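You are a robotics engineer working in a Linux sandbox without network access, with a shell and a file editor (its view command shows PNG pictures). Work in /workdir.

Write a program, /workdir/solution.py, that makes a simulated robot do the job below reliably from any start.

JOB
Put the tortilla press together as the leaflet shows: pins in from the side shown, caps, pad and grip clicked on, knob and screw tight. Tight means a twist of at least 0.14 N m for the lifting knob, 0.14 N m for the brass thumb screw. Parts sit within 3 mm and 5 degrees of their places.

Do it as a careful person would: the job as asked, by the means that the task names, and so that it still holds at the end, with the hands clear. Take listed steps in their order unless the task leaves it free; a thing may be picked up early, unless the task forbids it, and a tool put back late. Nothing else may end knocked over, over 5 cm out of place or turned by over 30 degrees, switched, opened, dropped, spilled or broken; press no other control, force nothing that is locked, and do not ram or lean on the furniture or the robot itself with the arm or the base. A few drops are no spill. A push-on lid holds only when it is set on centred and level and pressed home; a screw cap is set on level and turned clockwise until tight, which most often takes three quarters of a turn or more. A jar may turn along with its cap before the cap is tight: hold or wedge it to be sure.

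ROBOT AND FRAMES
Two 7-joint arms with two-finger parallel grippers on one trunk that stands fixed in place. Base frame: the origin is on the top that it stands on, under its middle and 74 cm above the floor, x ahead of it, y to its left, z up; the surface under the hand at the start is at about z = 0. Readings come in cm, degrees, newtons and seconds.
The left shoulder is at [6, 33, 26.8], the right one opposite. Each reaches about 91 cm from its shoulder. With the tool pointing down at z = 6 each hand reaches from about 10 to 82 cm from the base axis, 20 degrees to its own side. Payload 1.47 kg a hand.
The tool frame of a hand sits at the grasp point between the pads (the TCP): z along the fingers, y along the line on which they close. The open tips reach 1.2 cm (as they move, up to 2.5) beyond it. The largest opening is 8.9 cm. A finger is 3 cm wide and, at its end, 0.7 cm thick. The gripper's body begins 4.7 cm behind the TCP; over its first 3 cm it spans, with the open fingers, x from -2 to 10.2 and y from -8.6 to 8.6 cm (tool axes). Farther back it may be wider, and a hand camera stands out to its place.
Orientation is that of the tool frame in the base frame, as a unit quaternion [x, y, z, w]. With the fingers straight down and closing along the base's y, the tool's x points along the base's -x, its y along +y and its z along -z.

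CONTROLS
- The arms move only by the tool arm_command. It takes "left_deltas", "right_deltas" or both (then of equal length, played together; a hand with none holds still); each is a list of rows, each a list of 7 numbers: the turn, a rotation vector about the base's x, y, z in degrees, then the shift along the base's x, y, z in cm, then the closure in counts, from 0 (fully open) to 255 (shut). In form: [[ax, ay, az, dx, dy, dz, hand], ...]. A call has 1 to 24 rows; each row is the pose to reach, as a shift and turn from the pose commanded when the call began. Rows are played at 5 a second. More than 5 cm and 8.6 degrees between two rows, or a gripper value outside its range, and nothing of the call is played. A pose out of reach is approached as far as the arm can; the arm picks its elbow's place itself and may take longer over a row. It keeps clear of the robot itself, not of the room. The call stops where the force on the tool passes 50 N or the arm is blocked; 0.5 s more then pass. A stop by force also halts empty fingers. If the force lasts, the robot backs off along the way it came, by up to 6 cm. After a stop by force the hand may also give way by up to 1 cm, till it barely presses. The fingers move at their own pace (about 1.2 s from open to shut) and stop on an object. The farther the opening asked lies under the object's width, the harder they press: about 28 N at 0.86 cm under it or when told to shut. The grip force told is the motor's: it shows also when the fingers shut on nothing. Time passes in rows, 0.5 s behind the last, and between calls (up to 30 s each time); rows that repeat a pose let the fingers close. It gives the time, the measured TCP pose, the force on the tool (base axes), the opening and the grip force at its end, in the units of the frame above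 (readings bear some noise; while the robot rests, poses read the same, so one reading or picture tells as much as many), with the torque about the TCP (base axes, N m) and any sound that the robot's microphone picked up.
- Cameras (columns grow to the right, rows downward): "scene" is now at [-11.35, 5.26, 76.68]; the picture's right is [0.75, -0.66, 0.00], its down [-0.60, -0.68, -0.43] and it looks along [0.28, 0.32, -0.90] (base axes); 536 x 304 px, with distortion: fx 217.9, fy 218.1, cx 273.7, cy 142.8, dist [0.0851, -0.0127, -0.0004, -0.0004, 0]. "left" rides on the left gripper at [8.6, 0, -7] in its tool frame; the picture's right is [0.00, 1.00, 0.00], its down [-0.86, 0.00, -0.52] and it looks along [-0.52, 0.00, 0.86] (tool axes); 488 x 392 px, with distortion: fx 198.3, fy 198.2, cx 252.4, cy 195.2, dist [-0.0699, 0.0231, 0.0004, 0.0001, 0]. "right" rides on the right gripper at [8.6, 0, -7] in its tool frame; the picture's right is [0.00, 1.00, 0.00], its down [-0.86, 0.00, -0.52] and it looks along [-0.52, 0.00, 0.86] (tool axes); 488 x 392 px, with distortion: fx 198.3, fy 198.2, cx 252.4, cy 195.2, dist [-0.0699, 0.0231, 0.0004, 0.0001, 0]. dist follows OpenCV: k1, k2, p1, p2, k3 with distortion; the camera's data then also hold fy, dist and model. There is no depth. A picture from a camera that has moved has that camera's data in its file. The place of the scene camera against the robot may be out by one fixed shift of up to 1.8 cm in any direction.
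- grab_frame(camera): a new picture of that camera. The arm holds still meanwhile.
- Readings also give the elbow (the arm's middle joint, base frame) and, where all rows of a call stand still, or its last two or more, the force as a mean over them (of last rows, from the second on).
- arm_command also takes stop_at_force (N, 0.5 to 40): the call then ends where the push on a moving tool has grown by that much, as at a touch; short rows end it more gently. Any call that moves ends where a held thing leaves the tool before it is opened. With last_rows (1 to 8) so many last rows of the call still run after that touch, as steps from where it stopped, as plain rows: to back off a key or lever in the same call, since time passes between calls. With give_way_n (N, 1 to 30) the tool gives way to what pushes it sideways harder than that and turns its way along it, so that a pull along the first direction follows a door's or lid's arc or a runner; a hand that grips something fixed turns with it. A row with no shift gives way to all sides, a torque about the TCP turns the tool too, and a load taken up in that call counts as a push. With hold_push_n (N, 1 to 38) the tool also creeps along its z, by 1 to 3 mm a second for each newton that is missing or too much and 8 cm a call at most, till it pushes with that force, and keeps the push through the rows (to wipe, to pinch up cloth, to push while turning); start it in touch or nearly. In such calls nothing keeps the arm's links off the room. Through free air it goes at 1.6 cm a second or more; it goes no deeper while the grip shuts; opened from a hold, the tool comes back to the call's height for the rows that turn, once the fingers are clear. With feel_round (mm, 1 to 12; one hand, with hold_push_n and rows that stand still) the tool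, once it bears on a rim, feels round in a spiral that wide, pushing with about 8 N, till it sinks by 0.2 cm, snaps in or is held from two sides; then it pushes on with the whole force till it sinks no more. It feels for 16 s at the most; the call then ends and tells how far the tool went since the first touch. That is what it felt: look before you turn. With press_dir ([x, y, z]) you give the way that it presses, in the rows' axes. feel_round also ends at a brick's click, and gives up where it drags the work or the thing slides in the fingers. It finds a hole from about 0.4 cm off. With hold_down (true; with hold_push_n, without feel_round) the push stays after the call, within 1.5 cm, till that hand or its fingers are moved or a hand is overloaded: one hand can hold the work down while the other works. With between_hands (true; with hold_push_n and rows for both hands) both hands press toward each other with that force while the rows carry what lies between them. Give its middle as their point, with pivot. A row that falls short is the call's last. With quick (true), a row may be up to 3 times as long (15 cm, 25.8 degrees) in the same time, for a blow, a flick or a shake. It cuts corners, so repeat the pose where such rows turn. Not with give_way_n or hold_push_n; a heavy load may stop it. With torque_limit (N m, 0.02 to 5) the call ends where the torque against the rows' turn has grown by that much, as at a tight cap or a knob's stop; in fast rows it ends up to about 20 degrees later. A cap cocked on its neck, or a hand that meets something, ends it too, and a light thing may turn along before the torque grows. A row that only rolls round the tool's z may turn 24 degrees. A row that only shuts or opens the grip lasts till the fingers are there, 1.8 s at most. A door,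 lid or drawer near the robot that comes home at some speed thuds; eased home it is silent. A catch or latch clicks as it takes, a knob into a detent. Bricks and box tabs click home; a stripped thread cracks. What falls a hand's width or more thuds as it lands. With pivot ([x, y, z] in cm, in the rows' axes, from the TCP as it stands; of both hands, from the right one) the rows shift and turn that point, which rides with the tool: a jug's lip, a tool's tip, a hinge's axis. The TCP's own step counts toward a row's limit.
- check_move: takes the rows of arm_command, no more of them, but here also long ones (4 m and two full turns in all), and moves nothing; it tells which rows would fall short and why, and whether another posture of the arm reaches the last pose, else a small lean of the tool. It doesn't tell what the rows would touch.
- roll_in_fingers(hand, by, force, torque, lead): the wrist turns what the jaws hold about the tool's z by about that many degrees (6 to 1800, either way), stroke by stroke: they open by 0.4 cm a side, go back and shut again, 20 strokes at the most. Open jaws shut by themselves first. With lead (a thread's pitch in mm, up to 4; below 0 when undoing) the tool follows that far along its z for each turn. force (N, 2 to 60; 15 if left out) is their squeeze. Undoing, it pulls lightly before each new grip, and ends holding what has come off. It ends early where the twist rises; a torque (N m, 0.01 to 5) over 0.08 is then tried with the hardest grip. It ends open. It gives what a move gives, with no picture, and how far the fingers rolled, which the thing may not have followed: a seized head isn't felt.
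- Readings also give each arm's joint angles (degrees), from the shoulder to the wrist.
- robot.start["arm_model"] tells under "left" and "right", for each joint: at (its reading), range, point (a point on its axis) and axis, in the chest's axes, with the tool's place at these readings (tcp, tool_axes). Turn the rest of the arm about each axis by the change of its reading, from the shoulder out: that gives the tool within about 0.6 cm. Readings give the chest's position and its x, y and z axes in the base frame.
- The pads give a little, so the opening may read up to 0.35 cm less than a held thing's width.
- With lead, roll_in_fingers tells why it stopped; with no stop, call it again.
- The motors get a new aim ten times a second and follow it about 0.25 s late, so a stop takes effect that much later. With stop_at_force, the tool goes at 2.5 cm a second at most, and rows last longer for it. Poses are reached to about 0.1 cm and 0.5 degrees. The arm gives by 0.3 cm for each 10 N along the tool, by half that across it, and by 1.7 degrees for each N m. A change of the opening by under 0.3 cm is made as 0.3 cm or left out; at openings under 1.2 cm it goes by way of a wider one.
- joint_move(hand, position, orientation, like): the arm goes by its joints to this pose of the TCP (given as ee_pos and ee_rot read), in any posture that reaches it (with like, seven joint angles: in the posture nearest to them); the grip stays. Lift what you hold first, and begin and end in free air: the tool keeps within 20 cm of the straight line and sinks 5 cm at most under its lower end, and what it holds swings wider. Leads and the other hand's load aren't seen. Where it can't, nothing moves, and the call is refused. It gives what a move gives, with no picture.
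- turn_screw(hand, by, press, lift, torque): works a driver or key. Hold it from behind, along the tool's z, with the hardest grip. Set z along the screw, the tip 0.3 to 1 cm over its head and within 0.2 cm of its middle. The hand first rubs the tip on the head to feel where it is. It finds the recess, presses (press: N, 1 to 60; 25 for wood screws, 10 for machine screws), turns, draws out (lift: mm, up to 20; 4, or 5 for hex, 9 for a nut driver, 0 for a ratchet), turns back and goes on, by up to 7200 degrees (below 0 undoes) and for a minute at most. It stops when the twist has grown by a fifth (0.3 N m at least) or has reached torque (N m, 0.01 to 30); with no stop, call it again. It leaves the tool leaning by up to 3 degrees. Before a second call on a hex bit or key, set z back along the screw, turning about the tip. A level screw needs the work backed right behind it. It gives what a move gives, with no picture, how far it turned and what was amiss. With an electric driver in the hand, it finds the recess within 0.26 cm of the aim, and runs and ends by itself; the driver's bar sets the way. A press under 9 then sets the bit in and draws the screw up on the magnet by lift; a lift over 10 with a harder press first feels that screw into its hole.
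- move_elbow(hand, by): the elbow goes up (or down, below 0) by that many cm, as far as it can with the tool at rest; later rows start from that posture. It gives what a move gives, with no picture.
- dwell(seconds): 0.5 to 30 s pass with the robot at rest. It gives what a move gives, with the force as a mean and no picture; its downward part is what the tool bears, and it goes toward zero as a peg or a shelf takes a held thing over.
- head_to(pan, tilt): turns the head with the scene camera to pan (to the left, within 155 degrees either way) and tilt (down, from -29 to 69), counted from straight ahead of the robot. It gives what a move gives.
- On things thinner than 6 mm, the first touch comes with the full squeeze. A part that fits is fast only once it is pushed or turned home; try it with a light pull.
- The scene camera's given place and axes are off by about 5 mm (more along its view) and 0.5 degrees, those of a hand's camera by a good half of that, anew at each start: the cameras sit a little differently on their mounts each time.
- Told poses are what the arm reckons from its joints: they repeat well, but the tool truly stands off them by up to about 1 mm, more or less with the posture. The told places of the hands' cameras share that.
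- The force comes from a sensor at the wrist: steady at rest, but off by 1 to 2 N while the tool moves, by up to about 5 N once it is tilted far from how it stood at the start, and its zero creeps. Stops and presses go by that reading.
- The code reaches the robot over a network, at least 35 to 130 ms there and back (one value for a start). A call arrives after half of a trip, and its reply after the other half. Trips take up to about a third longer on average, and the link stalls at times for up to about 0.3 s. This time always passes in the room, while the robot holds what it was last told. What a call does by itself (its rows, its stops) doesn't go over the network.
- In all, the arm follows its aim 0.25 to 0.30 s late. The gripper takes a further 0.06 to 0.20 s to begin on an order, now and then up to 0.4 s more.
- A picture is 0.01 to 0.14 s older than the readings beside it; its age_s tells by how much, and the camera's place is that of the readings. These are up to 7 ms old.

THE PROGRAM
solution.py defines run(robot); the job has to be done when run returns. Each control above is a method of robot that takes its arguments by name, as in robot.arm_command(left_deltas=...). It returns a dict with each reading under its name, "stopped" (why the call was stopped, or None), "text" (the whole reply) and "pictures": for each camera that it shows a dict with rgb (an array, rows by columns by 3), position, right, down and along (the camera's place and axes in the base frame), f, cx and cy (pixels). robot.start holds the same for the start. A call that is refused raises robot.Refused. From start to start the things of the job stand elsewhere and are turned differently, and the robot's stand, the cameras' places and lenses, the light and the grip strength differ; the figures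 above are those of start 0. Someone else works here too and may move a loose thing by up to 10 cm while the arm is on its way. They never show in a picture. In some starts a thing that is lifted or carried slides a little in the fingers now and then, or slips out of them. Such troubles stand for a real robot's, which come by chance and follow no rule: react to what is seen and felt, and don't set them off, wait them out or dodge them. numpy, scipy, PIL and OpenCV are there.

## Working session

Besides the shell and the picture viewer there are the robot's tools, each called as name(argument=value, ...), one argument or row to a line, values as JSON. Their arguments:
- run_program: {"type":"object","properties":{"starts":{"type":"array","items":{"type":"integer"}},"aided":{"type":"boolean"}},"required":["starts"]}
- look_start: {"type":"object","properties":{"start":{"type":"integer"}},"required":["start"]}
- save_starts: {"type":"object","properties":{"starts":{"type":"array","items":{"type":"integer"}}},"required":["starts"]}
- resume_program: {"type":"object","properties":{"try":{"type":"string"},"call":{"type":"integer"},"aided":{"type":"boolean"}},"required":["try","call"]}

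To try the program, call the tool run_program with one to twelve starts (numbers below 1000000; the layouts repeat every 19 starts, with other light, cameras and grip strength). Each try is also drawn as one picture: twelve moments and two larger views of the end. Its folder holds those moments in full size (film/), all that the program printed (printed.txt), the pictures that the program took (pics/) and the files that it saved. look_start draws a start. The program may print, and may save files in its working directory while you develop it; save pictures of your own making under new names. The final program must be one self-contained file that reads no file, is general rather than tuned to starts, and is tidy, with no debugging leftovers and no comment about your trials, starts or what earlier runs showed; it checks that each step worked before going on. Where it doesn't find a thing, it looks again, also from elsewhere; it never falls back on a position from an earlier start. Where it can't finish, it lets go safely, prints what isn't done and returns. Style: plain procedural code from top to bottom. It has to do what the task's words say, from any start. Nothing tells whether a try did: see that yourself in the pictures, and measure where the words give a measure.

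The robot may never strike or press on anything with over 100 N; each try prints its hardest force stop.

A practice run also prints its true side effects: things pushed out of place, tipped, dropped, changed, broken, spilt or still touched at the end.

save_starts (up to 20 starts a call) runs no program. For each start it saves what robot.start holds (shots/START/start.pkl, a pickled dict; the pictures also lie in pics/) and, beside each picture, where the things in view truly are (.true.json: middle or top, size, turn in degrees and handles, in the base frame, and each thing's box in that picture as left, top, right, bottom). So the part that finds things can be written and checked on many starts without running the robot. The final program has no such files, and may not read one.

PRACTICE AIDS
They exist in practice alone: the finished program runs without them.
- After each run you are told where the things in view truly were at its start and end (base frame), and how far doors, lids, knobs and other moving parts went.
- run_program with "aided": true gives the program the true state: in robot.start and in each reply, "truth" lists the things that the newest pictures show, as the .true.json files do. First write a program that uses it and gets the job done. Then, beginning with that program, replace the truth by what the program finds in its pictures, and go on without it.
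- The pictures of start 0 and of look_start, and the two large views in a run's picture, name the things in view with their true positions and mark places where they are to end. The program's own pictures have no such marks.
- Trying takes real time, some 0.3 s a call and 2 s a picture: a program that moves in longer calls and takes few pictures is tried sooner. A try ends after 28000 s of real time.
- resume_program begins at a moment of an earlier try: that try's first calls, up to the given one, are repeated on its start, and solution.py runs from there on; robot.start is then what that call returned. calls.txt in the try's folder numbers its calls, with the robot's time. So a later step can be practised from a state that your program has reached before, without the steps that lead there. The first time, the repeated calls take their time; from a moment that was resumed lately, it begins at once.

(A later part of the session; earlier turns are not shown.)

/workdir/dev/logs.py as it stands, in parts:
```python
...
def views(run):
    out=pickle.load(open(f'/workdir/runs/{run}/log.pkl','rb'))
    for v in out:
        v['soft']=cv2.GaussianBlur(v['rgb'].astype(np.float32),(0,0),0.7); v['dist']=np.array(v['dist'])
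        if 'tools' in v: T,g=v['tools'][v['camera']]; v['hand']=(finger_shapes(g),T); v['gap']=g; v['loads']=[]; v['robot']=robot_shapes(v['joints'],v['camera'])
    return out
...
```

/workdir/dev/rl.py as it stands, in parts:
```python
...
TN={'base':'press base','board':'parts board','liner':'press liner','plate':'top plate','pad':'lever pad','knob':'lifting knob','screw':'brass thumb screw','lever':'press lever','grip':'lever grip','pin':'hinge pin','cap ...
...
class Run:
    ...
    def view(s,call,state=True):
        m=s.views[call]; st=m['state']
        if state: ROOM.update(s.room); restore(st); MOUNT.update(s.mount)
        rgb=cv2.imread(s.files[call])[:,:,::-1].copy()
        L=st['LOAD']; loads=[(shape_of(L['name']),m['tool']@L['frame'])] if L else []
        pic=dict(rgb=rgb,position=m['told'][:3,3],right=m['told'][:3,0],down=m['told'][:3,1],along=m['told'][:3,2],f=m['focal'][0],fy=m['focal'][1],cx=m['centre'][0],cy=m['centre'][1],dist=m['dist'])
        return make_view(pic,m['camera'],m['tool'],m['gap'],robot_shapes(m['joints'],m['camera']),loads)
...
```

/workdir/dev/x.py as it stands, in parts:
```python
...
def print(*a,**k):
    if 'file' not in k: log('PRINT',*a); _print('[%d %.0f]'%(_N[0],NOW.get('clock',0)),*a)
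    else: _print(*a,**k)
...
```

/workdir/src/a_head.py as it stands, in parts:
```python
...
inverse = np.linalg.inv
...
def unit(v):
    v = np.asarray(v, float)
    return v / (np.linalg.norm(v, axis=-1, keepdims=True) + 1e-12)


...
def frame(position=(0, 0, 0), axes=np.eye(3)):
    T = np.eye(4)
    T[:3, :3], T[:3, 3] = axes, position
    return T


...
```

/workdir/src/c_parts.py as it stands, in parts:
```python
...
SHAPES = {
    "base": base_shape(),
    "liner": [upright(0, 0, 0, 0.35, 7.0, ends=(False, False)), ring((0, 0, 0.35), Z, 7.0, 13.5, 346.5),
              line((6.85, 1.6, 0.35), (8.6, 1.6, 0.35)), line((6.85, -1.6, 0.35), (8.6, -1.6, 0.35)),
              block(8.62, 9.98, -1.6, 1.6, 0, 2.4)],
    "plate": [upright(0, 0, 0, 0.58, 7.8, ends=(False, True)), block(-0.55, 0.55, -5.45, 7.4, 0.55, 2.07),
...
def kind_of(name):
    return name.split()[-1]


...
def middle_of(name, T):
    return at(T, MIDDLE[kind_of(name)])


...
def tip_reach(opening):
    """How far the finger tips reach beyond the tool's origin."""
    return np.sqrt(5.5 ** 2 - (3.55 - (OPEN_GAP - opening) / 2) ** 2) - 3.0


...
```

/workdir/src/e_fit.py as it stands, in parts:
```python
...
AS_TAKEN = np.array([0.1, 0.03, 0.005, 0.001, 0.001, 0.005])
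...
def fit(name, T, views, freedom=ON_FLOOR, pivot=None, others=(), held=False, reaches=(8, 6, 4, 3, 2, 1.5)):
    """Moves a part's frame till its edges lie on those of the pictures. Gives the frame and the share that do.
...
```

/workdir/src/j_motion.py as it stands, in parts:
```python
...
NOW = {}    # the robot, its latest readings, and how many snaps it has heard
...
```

View /workdir/v/o2.png

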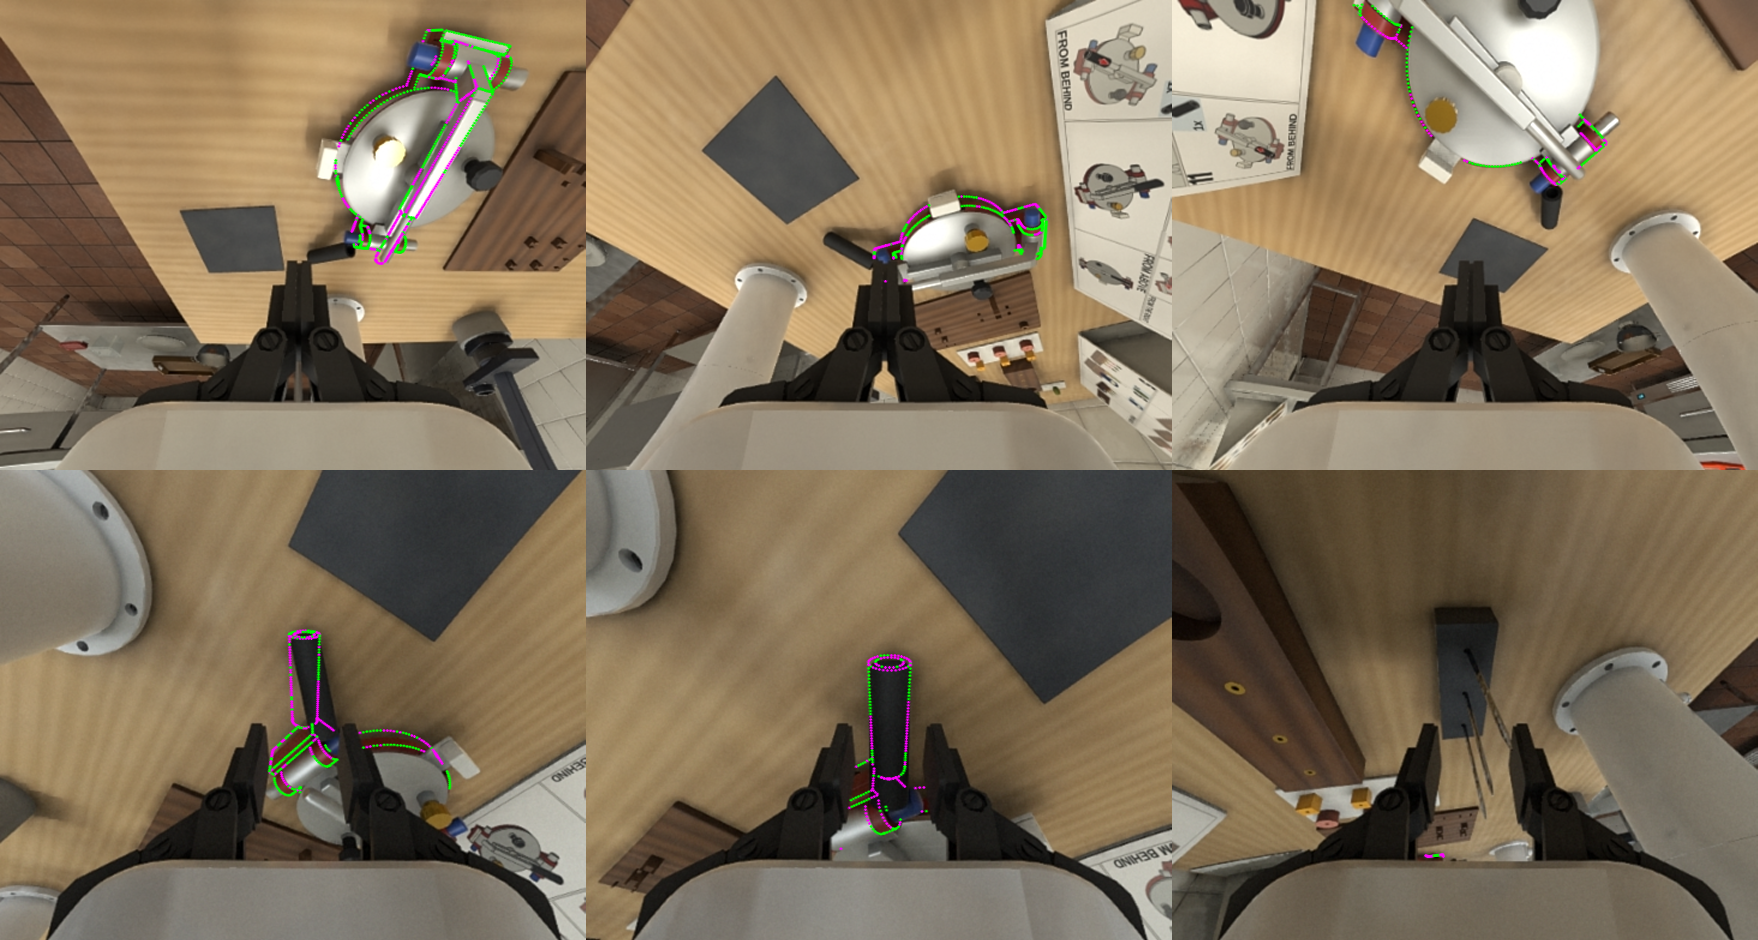

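```bash
cd /workdir; cat > dev/t_load.py <<'E'
exec(open('/workdir/dev/rl.py').read())
DROPPED=np.array([0.05,0.03,0.3,0.001,0.004,0.005])
def held_fit(view,name,taken,hand_tool,g):
    down=unit(-hand_tool[2,:3]*[1,0,1])
    pivot=frame(Z*(tip_reach(g)-0.7),np.column_stack([np.cross(Y,down),Y,down]))
    sq=np.diag([1,min(1,g/2.12) if name=='grip' else 1,1,1])
    T0,s0=fit(name,sq@taken,[view],AS_TAKEN,pivot,held=True,reaches=(4,3,2,1.5))
    res=[fit(name,frame(down*d)@sq@taken,[view],DROPPED,pivot,held=True,reaches=(4,3,2,1.5)) for d in (0.3,0.6,0.9,1.2)]
    T1,s1=max(res,key=lambda r:r[1])
    return inverse(sq)@T0,s0,inverse(sq)@T1,s1
rows=[]
for r in sys.argv[1:]:
    R=Run(r)
    for c,m in R.views.items():
        L=m['state']['LOAD']
        if not L or L['hand']!=m['camera']: continue
        v=R.view(c); n=L['name']
        T0,s0,T1,s1=held_fit(v,n,L['taken'],v['tool'],v['gap'])
        ts=[t for t in NOW['truth'] if t['name']==TN[kind_of(n)]]
        if not ts: continue
        def err(T):
            mm=middle_of(n,v['tool']@T); t=min(ts,key=lambda t:np.linalg.norm(mm-t['centre'])); return mm-t['centre']
        rows.append((kind_of(n),r,c,s0,s1,err(T0),err(T1),np.linalg.norm(T1[:3,3]-T0[:3,3])))
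pickle.dump(rows,open('/tmp/rows.pkl','wb'))
for k in SHAPES:
    rs=[x for x in rows if x[0]==k]
    ok=[x for x in rs if np.linalg.norm(x[5])<0.27]; bad=[x for x in rs if np.linalg.norm(x[5])>=0.27]
    if not rs: continue
    print(k,len(ok),'s0',np.percentile([x[3] for x in ok],[0,10,50,100]),'gain (moved>.2)',np.percentile([x[4]-x[3] for x in ok if x[7]>0.2] or [0],[50,90,100]))
    for x in bad: print('    ',x[1],x[2],'s0 %.2f s1 %.2f'%x[3:5],x[5],x[6])
E
time python3 dev/t_load.py 027_start{0,1,4,5,6,7,9,11}
```

```text
liner 10 s0 [0.63 0.72 0.78 0.91] gain (moved>.2) [0. 0. 0.]
     027_start0 38 s0 0.36 s1 0.74 [-0.21  0.06  1.07] [-0.18  0.04 -0.01]
     027_start0 40 s0 0.35 s1 0.78 [-0.2   0.14  1.04] [-0.12  0.13 -0.05]
     027_start5 36 s0 0.50 s1 0.64 [-0.03  0.1   0.38] [-0.05 -0.05  0.13]
     027_start5 38 s0 0.49 s1 0.67 [-0.01  0.06  0.35] [-0.02 -0.09  0.07]
     027_start9 42 s0 0.42 s1 0.85 [-0.03 -0.04  0.56] [-0.08 -0.04  0.08]
     027_start9 44 s0 0.49 s1 0.88 [-0.05  0.07  0.48] [-0.08  0.07  0.01]
plate 14 s0 [0.75 0.77 0.85 0.89] gain (moved>.2) [0. 0. 0.]
     027_start9 69 s0 0.61 s1 0.67 [0.01 0.05 0.5 ] [0.03 0.07 0.19]
     027_start9 71 s0 0.65 s1 0.69 [0.04 0.05 0.45] [0.06 0.06 0.16]
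lever 20 s0 [0.7  0.73 0.77 0.83] gain (moved>.2) [0.08 0.09 0.1 ]
     027_start0 291 s0 0.62 s1 0.60 [0.01 0.1  0.27] [0.02 0.1  0.13]
     027_start0 293 s0 0.64 s1 0.78 [0.03 0.07 0.29] [ 0.04  0.06 -0.38]
     027_start0 296 s0 0.68 s1 0.68 [0.08 0.09 0.27] [ 0.11  0.09 -0.39]
     027_start0 298 s0 0.63 s1 0.65 [-0.02  0.05  0.32] [-0.    0.05 -0.3 ]
pin 49 s0 [0.53 0.6  0.74 0.92] gain (moved>.2) [-0.02  0.12  0.2 ]
     027_start5 401 s0 0.77 s1 0.88 [-0.02  0.01  0.34] [-0.05 -0.05  0.22]
     027_start9 102 s0 0.64 s1 0.86 [-0.03  0.08  0.39] [-0.01  0.11  0.18]
     027_start9 105 s0 0.78 s1 0.92 [-0.04  0.05  0.37] [-0.02  0.11  0.17]
     027_start9 107 s0 0.70 s1 0.85 [-0.02 -0.05  0.38] [-0.01  0.04  0.18]
cap 43 s0 [0.63 0.69 0.76 0.96] gain (moved>.2) [-0.15 -0.08  0.05]
grip 43 s0 [0.6  0.7  0.82 0.94] gain (moved>.2) [-0.17 -0.07  0.05]
     027_start4 398 s0 0.25 s1 0.38 [-1.09  0.15  1.86] [-1.08  0.15  1.02]
     027_start4 400 s0 0.30 s1 0.41 [-0.55  0.11  2.13] [-0.53  0.12  1.36]
     027_start4 403 s0 0.27 s1 0.35 [-0.94  0.25  2.03] [-0.92  0.24  1.15]
     027_start4 479 s0 0.22 s1 0.22 [-0.49  0.08 -1.46] [-0.38  0.06 -1.44]
     027_start4 481 s0 0.20 s1 0.33 [-0.34  0.08 -1.47] [-0.33  0.09 -2.  ]
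     027_start5 661 s0 0.70 s1 0.61 [-0.01 -0.23  0.2 ] [-0.02 -0.21 -0.08]
pad 16 s0 [0.66 0.71 0.76 0.88] gain (moved>.2) [0.01 0.01 0.01]
knob 15 s0 [0.77 0.78 0.87 0.93] gain (moved>.2) [-0.36 -0.34 -0.34]
screw 15 s0 [0.59 0.7  0.85 0.95] gain (moved>.2) [-0.31  0.21  0.24]
     027_start11 304 s0 0.96 s1 0.93 [-0.67 -1.08 -0.83] [-0.67 -1.09 -0.87]
real	0m16.269s
user	0m16.249s
sys	0m0.138s
```

```bash
cd /workdir && wc src/*.py
```

```text
   65   196  1585 src/a_head.py
   87   601  3894 src/b_shapes.py
  144  1090  7777 src/c_parts.py
   63   411  3112 src/d_fit.py
   97   784  5386 src/e_fit.py
   68   552  3657 src/f_arms.py
  199  1402 10984 src/g_find.py
  115   697  5495 src/h_room.py
  223  1815 13222 src/i_plan.py
  178   948  7649 src/j_motion.py
  122   795  5782 src/k_watch.py
  162   976  7644 src/l_steps.py
  165  1066  8280 src/m_secure.py
   56   215  1972 src/n_run.py
 1744 11548 86439 total
```

```bash
cd /workdir && cat src/a_*.py src/b_*.py src/c_*.py src/d_*.py
```

```text
"""Assembles the tortilla press in the order of its leaflet. Lengths are in cm, angles in degrees."""
import itertools

import cv2
import numpy as np
from scipy.spatial.transform import Rotation

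X, Y, Z = np.eye(3)
inverse = np.linalg.inv


# ---------------------------------------------------------------- geometry

def unit(v):
    v = np.asarray(v, float)
    return v / (np.linalg.norm(v, axis=-1, keepdims=True) + 1e-12)


def turn(axis, degrees):
    return Rotation.from_rotvec(unit(axis) * np.radians(degrees)).as_matrix()


def frame(position=(0, 0, 0), axes=np.eye(3)):
    T = np.eye(4)
    T[:3, :3], T[:3, 3] = axes, position
    return T


def flat(x, y, yaw, z=0.0):
    return frame((x, y, z), turn(Z, yaw))


def at(T, points):
    return np.asarray(points, float) @ T[:3, :3].T + T[:3, 3]


def nudge(step):
    """The frame of a small shift (cm) and turn (radians)."""
    return frame(step[:3], Rotation.from_rotvec(step[3:]).as_matrix())


def heading(v):
    return float(np.degrees(np.arctan2(v[1], v[0])))


def wrap(degrees):
    return (degrees + 180.0) % 360.0 - 180.0


def angle(a, b):
    return float(np.degrees(np.arccos(np.clip(unit(a) @ unit(b), -1, 1))))


def rotation_between(A, B):
    return np.degrees(Rotation.from_matrix(B[:3, :3] @ A[:3, :3].T).as_rotvec())


def axes_about(z, x=None):
    """Axes with the given z, and x as near to the given one as it can be."""
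    z = unit(z)
    x = np.eye(3)[np.argmin(abs(z))] if x is None else np.asarray(x, float)
    x = unit(x - z * (x @ z))
    return np.column_stack([x, np.cross(z, x), z])


# ---------------------------------------------------------------- shapes
# A part is a list of convex pieces. Each has sharp edges (points with their directions), planes that
# bound it, for hiding what lies behind, and, if it is round, the data for its outline.

SPACING = 0.2


def line(a, b):
    a, b = np.array(a, float), np.array(b, float)
    n = max(2, int(np.linalg.norm(b - a) / SPACING + 0.37))
    return {"points": a + np.outer((np.arange(n) + 0.5) / n, b - a), "along": np.tile(unit(b - a), (n, 1))}


def ring(centre, normal, radius, first=0.0, last=360.0):
    u, v, _ = axes_about(normal).T
    n = int(np.clip(np.radians(last - first) * radius / SPACING + 0.37, 14, 150))
    t = np.radians(first + (last - first) * (np.arange(n) + 0.5) / n)[:, None]
    return {"points": np.array(centre, float) + radius * (np.cos(t) * u + np.sin(t) * v),
            "along": np.cos(t) * v - np.sin(t) * u}


def joined(edges, **more):
    return {"points": np.vstack([np.zeros((0, 3))] + [e["points"] for e in edges]),
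            "along": np.vstack([np.zeros((0, 3))] + [e["along"] for e in edges]), **more}


def prism(section, x0, x1, edges=True):
    """A convex anticlockwise section in y and z, drawn out along x."""
    lines, planes = [], [[1, 0, 0, x1], [-1, 0, 0, -x0]]
    for a, b in zip(section, section[1:] + section[:1]):
        normal = unit([0, b[1] - a[1], a[0] - b[0]])
        planes.append([*normal, normal[1:] @ a])
        lines += [line((x0, *a), (x1, *a)), line((x0, *a), (x0, *b)), line((x1, *a), (x1, *b))]
    corners = np.array([(x, *corner) for corner in section for x in (x0, x1)], float)
    return joined(lines if edges else [], planes=np.array(planes, float), corners=corners)


def block(x0, x1, y0, y1, z0, z1, edges=True):
    return prism([(y0, z0), (y1, z0), (y1, z1), (y0, z1)], min(x0, x1), max(x0, x1), edges)


def rod(a, b, ra, rb=None, ends=(True, True)):
    a, b, rb = np.array(a, float), np.array(b, float), ra if rb is None else rb
    u, v, w = axes_about(b - a).T
    sides = 32 if ra > 3 else 16
    t = np.linspace(0, 2 * np.pi, sides, endpoint=False)[:, None]
    out = np.cos(t) * u + np.sin(t) * v
    normals = unit(out + w * (ra - rb) / np.linalg.norm(b - a))
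    planes = np.c_[normals, np.sum(normals * (a + out * ra * np.cos(np.pi / sides)), axis=1)]
    planes = np.vstack([planes, [*w, w @ b], [*-w, -w @ a]])
    rims = [ring(c, w, r) for c, r, wanted in zip((a, b), (ra, rb), ends) if wanted]
    return joined(rims, planes=planes, corners=np.vstack([a + ra * out, b + rb * out]), round=(a, b, ra, rb))


def upright(x, y, z0, z1, r0, r1=None, ends=(True, True)):
    return rod((x, y, z0), (x, y, z1), r0, r1, ends)


def edges_from(part, eye):
    """The sharp edges of a part, and the outlines of its round pieces as seen from the eye."""
    edges = list(part)
    for piece in part:
        if "round" in piece:
            a, b, ra, rb = piece["round"]
            u, v, w = axes_about(b - a, eye - a).T
            lean = (ra - rb) / np.linalg.norm(b - a)
            c = np.clip((ra - lean * (eye - a) @ w) / max((eye - a) @ u, 1e-6), -1, 1)
            for side in (-1, 1):
                out = c * u + side * np.sqrt(1 - c * c) * v
                edges.append(line(a + ra * out, b + rb * out))
    edges = joined(edges)
    return edges["points"], edges["along"]


def hidden_by(part, eye, points):
    hidden = np.zeros(len(points), bool)
    for piece in part:
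        if "planes" in piece:
            normals, limits = piece["planes"][:, :3], piece["planes"][:, 3] - 0.025
            rate = (eye - points) @ normals.T
            cut = (limits - points @ normals.T) / np.where(abs(rate) < 1e-9, 1e-9, rate)
            enter = np.where(rate <= -1e-9, cut, 0).max(axis=1)
            leave = np.where(rate > -1e-9, cut, 1).min(axis=1)
            hidden |= np.maximum(enter, 0) < leave
    return hidden


# ---------------------------------------------------------------- the parts
# The press has its origin under the middle of the base; y points to the plate's hinge, x to the liner's tab.
# Round parts have their origin at the end that goes on first, and z pointing away from it.

HINGE_Y, HINGE_Z, LUG_X = 9.6, 3.6, 2.9
BOARD_TOP = 0.8
OPEN_GAP = 8.9


def base_shape():
    part = [upright(0, 0, 0.5, 2.15, 7.8, ends=(True, False)), ring((0, 0, 2.56), Z, 7.8, 14, 346),
            ring((0, 0, 2.56), Z, 7.13, 14, 346)]
    for end in (-1, 1):
        top, half = (3.33, LUG_X) if end > 0 else (3.44, 2.73)
        part += [block(-LUG_X, LUG_X, *sorted((end * 7.0, end * 11.4)), 0.5, 2.4, edges=False),
                 block(-LUG_X, LUG_X, *sorted((end * 10.85, end * 11.4)), 2.3, 3.33, edges=False),
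                 line((-half, end * 11.4, top), (half, end * 11.4, top)),
                 line((-half, end * 10.85, top), (half, end * 10.85, top)),
                 line((-LUG_X, end * 11.4, 0.5), (LUG_X, end * 11.4, 0.5))]
        for side in (-1, 1):
            inner, outer, y = side * 1.89, side * 2.89, end * HINGE_Y
            part += [line((side * half, end * 11.4, top), (side * half, end * 10.85, top)),
                     line((outer, end * 11.4, 0.5), (outer, end * 11.4, 3.33)),
                     line((outer, end * 7.3, 0.5), (outer, end * 11.4, 0.5)),
                     line((outer, end * 7.3, 2.4), (outer, end * 8.4, 2.4)),
                     line((outer, end * 8.4, 2.4), (inner, end * 8.4, 2.4)),
                     rod((inner, y, HINGE_Z), (outer, y, HINGE_Z), 1.18, ends=(False, False)),
                     block(inner, outer, y - 1.18, y + 1.18, 2.3, HINGE_Z, edges=False)]
            for x in (inner, outer):
                part += [ring((x, y, HINGE_Z), X, 1.18, 0, 180), ring((x, y, HINGE_Z), X, 0.44),
                         line((x, end * 8.42, 2.4), (x, end * 8.42, HINGE_Z))]
    return part


def board_shape():
    part = [block(-10.5, 10.5, -14, 14, 0, BOARD_TOP), block(-8.4, -6.7, 6.2, 7.2, BOARD_TOP, 5.2, edges=False),
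            upright(6.4, 10.8, BOARD_TOP, 2.05, 0.9, ends=(False, True))]
    part += [block(x - 0.3, x + 0.3, y - 0.7, y + 0.7, BOARD_TOP, 2.1, edges=False) for x in (-0.55, 3.8) for y in (-11.42, -6.42)]
    part += [block(8.5, 8.95, y - 0.1, y + 0.1, BOARD_TOP, 1.8, edges=False) for y in (-12.42, -10.42, -7.42, -5.42)]
    return part + [block(x - 0.1, x + 0.1, y - 0.3, y + 0.3, BOARD_TOP, 1.8, edges=False) for x in (-2.15, 0.45) for y in (3.1, 8.4)]


def barrel(y, z):
    return [rod((-1.8, y, z), (1.8, y, z), 1.19), ring((-1.8, y, z), X, 0.43), ring((1.8, y, z), X, 0.43)]


def bore(z, radius):
    return ring((0, 0, z), Z, radius)


SHAPES = {
    "base": base_shape(),
    "liner": [upright(0, 0, 0, 0.35, 7.0, ends=(False, False)), ring((0, 0, 0.35), Z, 7.0, 13.5, 346.5),
              line((6.85, 1.6, 0.35), (8.6, 1.6, 0.35)), line((6.85, -1.6, 0.35), (8.6, -1.6, 0.35)),
              block(8.62, 9.98, -1.6, 1.6, 0, 2.4)],
    "plate": [upright(0, 0, 0, 0.58, 7.8, ends=(False, True)), block(-0.55, 0.55, -5.45, 7.4, 0.55, 2.07),
              upright(0, 0, 0.58, 2.16, 1.2), upright(0, 0, 2.16, 3.05, 0.37),
              upright(-5, -2.2, 0.58, 1.12, 0.79), upright(-5, -2.2, 1.12, 2.26, 0.24),
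              upright(5, -2.2, 0.58, 1.85, 0.9), ring((5, -2.2, 1.85), Z, 0.3),
              block(-1.8, 1.8, 7.0, 9.2, 0.2, 1.28)] + barrel(HINGE_Y, 1.1),
    "lever": [prism([(2.37, 2.62), (12.5, 2.62), (12.5, 3.87), (1.13, 3.87)], -0.68, 0.68),
              prism([(-0.45, 0.8), (1.03, 0.8), (2.37, 2.62), (1.13, 3.87)], -0.68, 0.68),
              rod((0, 12.5, 3.25), (0, 19.36, 3.25), 0.59, ends=(False, False)),
              rod((0, 19.36, 3.25), (0, 19.65, 3.25), 0.59, 0.4, ends=(False, True))] + barrel(0, 0),
    "pin": [upright(0, 0, 0, 0.35, 0.14, 0.28, ends=(True, False)), upright(0, 0, 0.35, 7.3, 0.28, ends=(False, False)),
            upright(0, 0, 7.3, 9.1, 0.78)],
    "cap": [upright(0, 0, 0, 1.78, 0.79), bore(0, 0.36)],
    "grip": [upright(0, 0, 0, 7.5, 1.09), upright(0, 0, 7.5, 7.8, 1.09, 0.82, ends=(False, True)), bore(0, 0.73)],
    "pad": [upright(0, 0, 0, 1.27, 1.2), upright(0, 0, 1.27, 1.4, 1.2, 1.05, ends=(False, False)), bore(0, 0.45)],
    "knob": [upright(0, 0, 0, 1.6, 0.78), upright(0, 0, 1.6, 2.6, 1.39),
             upright(0, 0, 2.6, 2.9, 1.39, 1.1, ends=(False, True)), bore(0, 0.3)],
    "screw": [upright(0, 0, 0, 1.0, 0.27), upright(0, 0, 1.0, 1.5, 0.6), upright(0, 0, 1.5, 2.62, 1.25)],
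    "board": board_shape(),
}
CORNERS = {kind: np.vstack([piece["corners"] for piece in part if "corners" in piece]) for kind, part in SHAPES.items()}
MIDDLE = {kind: (points.min(axis=0) + points.max(axis=0)) / 2 for kind, points in CORNERS.items()}
COLOUR = {"base": "red", "board": "brown", "liner": "white", "plate": "metal", "lever": "metal", "pin": "metal",
          "cap": "blue", "grip": "dark", "pad": "white", "knob": "dark", "screw": "gold"}
# The tilts of the axis at which a round part can lie at rest.
RESTS = {"pin": (85.5,), "cap": (90, 0, 180), "grip": (90,), "pad": (0, 180, 90), "knob": (0, 180, 90, 69),
         "screw": (0, 180, 90, 57)}

# Each part's place in the press: the part that bears it, and its frame there.
SEATS = {
    "liner": ("base", frame((0, 0, 2.2))),
    "plate": ("base", frame((0, 0, 2.55))),
    "back pin": ("base", frame((4.3, HINGE_Y, HINGE_Z), axes_about(-X, Z))),
    "back cap": ("base", frame((3.05, HINGE_Y, HINGE_Z), axes_about(X, Z))),
    "pad": ("plate", frame((0, 0, 2.16))),
    "knob": ("plate", frame((-5, -2.2, 1.12))),
    "screw": ("plate", frame((5, -2.2, 0.85))),
    "lever": ("base", frame((0, -HINGE_Y, HINGE_Z))),
    "front pin": ("base", frame((4.3, -HINGE_Y, HINGE_Z), axes_about(-X, Z))),
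    "front cap": ("base", frame((3.05, -HINGE_Y, HINGE_Z), axes_about(X, Z))),
    "grip": ("lever", frame((0, 12.45, 3.25), axes_about(Y, Z))),
}
# The cradles of the parts board.
CRADLES = {
    "lever": frame((-7.55, -10.5, 2.0)),
    "grip": frame((-0.85, 1.8, 1.9), axes_about(Y, Z)),
    "back pin": frame((6.35, -6.42, 2.1), axes_about(-X, Z)),
    "front pin": frame((6.35, -11.42, 2.1), axes_about(-X, Z)),
    "back cap": frame((7.95, -6.42, 1.6), axes_about(X, Z)),
    "front cap": frame((7.95, -11.42, 1.6), axes_about(X, Z)),
}


def kind_of(name):
    return name.split()[-1]


def shape_of(name):
    return SHAPES[kind_of(name)]


def middle_of(name, T):
    return at(T, MIDDLE[kind_of(name)])


def resting(name, middle, yaw, tilt=0.0, floor=0.0):
    """The frame of a part that lies on a floor with its middle over a point."""
    kind = kind_of(name)
    R = turn(Z, yaw) @ turn(Y, tilt) @ turn(X, -11.2 if kind == "lever" else 0)
    lowest = 0.0 if kind == "base" else (CORNERS[kind] @ R[2]).min()
    return frame((*(np.asarray(middle)[:2] - (R @ MIDDLE[kind])[:2]), floor - lowest), R)


def tip_reach(opening):
    """How far the finger tips reach beyond the tool's origin."""
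    return np.sqrt(5.5 ** 2 - (3.55 - (OPEN_GAP - opening) / 2) ** 2) - 3.0


def finger_shapes(opening):
    """The pads, with their edges, and the rest of the gripper as far as it hides things."""
    tip, part = tip_reach(opening), []
    for side in (-1, 1):
        y = side * opening / 2
        part += [block(-1.5, 1.5, *sorted((y, y + side * 0.72)), tip - 3.7, tip),
                 block(-1.2, 1.2, *sorted((y + side * 0.3, y + side * 1.4)), tip - 5.0, tip - 1.6, edges=False),
                 block(-1.8, 1.8, *sorted((y + side * 0.1, y + side * 2.2)), -5.0, tip - 3.4, edges=False),
                 block(-1.8, 1.8, *sorted((y + side * 0.5, y + side * 5.0)), -7.0, -2.9, edges=False)]
    return part + [block(-2.3, 2.3, -5.5, 5.5, -8, -4.5, edges=False)]


# ---------------------------------------------------------------- cameras

MOUNT = {}   # each hand camera's frame in its tool's axes


def make_view(picture, camera, tool_frame, opening, robot_parts, loads):
    told = Rotation.from_matrix(np.column_stack([picture["right"], picture["down"], picture["along"]])).as_matrix()
    MOUNT.setdefault(camera, inverse(tool_frame) @ frame(picture["position"], told))
    return {"camera": camera, "tool": tool_frame, "gap": opening, "hand": (finger_shapes(opening), tool_frame),
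            "rgb": picture["rgb"], "soft": cv2.GaussianBlur(picture["rgb"].astype(np.float32), (0, 0), 0.7),
            "focal": np.array([picture["f"], picture.get("fy", picture["f"])]),
            "centre": np.array([picture["cx"], picture["cy"]]),
            "dist": np.array(picture.get("dist", np.zeros(5)), float), "robot": robot_parts, "loads": loads}


def eye_of(view):
    return view["tool"] @ MOUNT[view["camera"]]


def pixels(view, local):
    """Where points that are given in the camera's axes show in its picture."""
    k1, k2, p1, p2, k3 = view["dist"]
    depth = np.maximum(local[..., 2], 0.05)
    x, y = np.clip(local[..., 0] / depth, -2, 2), np.clip(local[..., 1] / depth, -2, 2)
    r = x * x + y * y
    radial = 1 + r * (k1 + r * (k2 + r * k3))
    bent = np.stack([x * radial + 2 * p1 * x * y + p2 * (r + 2 * x * x),
                     y * radial + 2 * p2 * x * y + p1 * (r + 2 * y * y)], axis=-1)
    return view["centre"] + view["focal"] * bent


def project(view, points):
    return pixels(view, at(inverse(eye_of(view)), points))


def sample(image, uv):
    uv = np.asarray(uv, np.float32)
    rows = uv.reshape(-1, uv.shape[-2], 2)
    values = cv2.remap(image, rows, None, cv2.INTER_LINEAR, borderMode=cv2.BORDER_REPLICATE)
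    return values.reshape(uv.shape[:-1] + image.shape[2:])


def in_picture(view, uv, margin=3):
    height, width = view["rgb"].shape[:2]
    return (uv[..., 0] > margin) & (uv[..., 0] < width - 1 - margin) & (uv[..., 1] > margin) & (uv[..., 1] < height - 1 - margin)


def edge_offsets(view, uv, normals, reach):
    """Offset along each normal to the likeliest colour edge within reach (pixels), and that edge's strength."""
    steps = np.arange(-reach - 1.5, reach + 1.51, 0.5)
    across = uv[:, None] + steps[:, None] * normals[:, None]
    along = (normals[:, ::-1] * [1, -1])[:, None]
    profile = sum(sample(view["soft"], across + k * along) for k in (-1.0, 0.0, 1.0)) / 3
    level = (profile[:, 2:] + profile[:, :-2]).mean(axis=2) / 2
    slope = np.linalg.norm(profile[:, 2:] - profile[:, :-2], axis=2) / np.sqrt(level + 25) * 10
    before, middle, after = slope[:, :-2], slope[:, 1:-1], slope[:, 2:]
    where = steps[2:-2] + 0.25 * (after - before) / np.maximum(2 * middle - before - after, 1e-6)
    worth = np.minimum(middle, 30) * np.exp(-1.5 * (where / (reach + 0.5)) ** 2) * ((middle >= before) & (middle > after))
    rows, best = np.arange(len(uv)), worth.argmax(axis=1)
    found = worth[rows, best] > 0
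    return np.where(found, where[rows, best], 0.0), np.where(found, middle[rows, best], 0.0)
```

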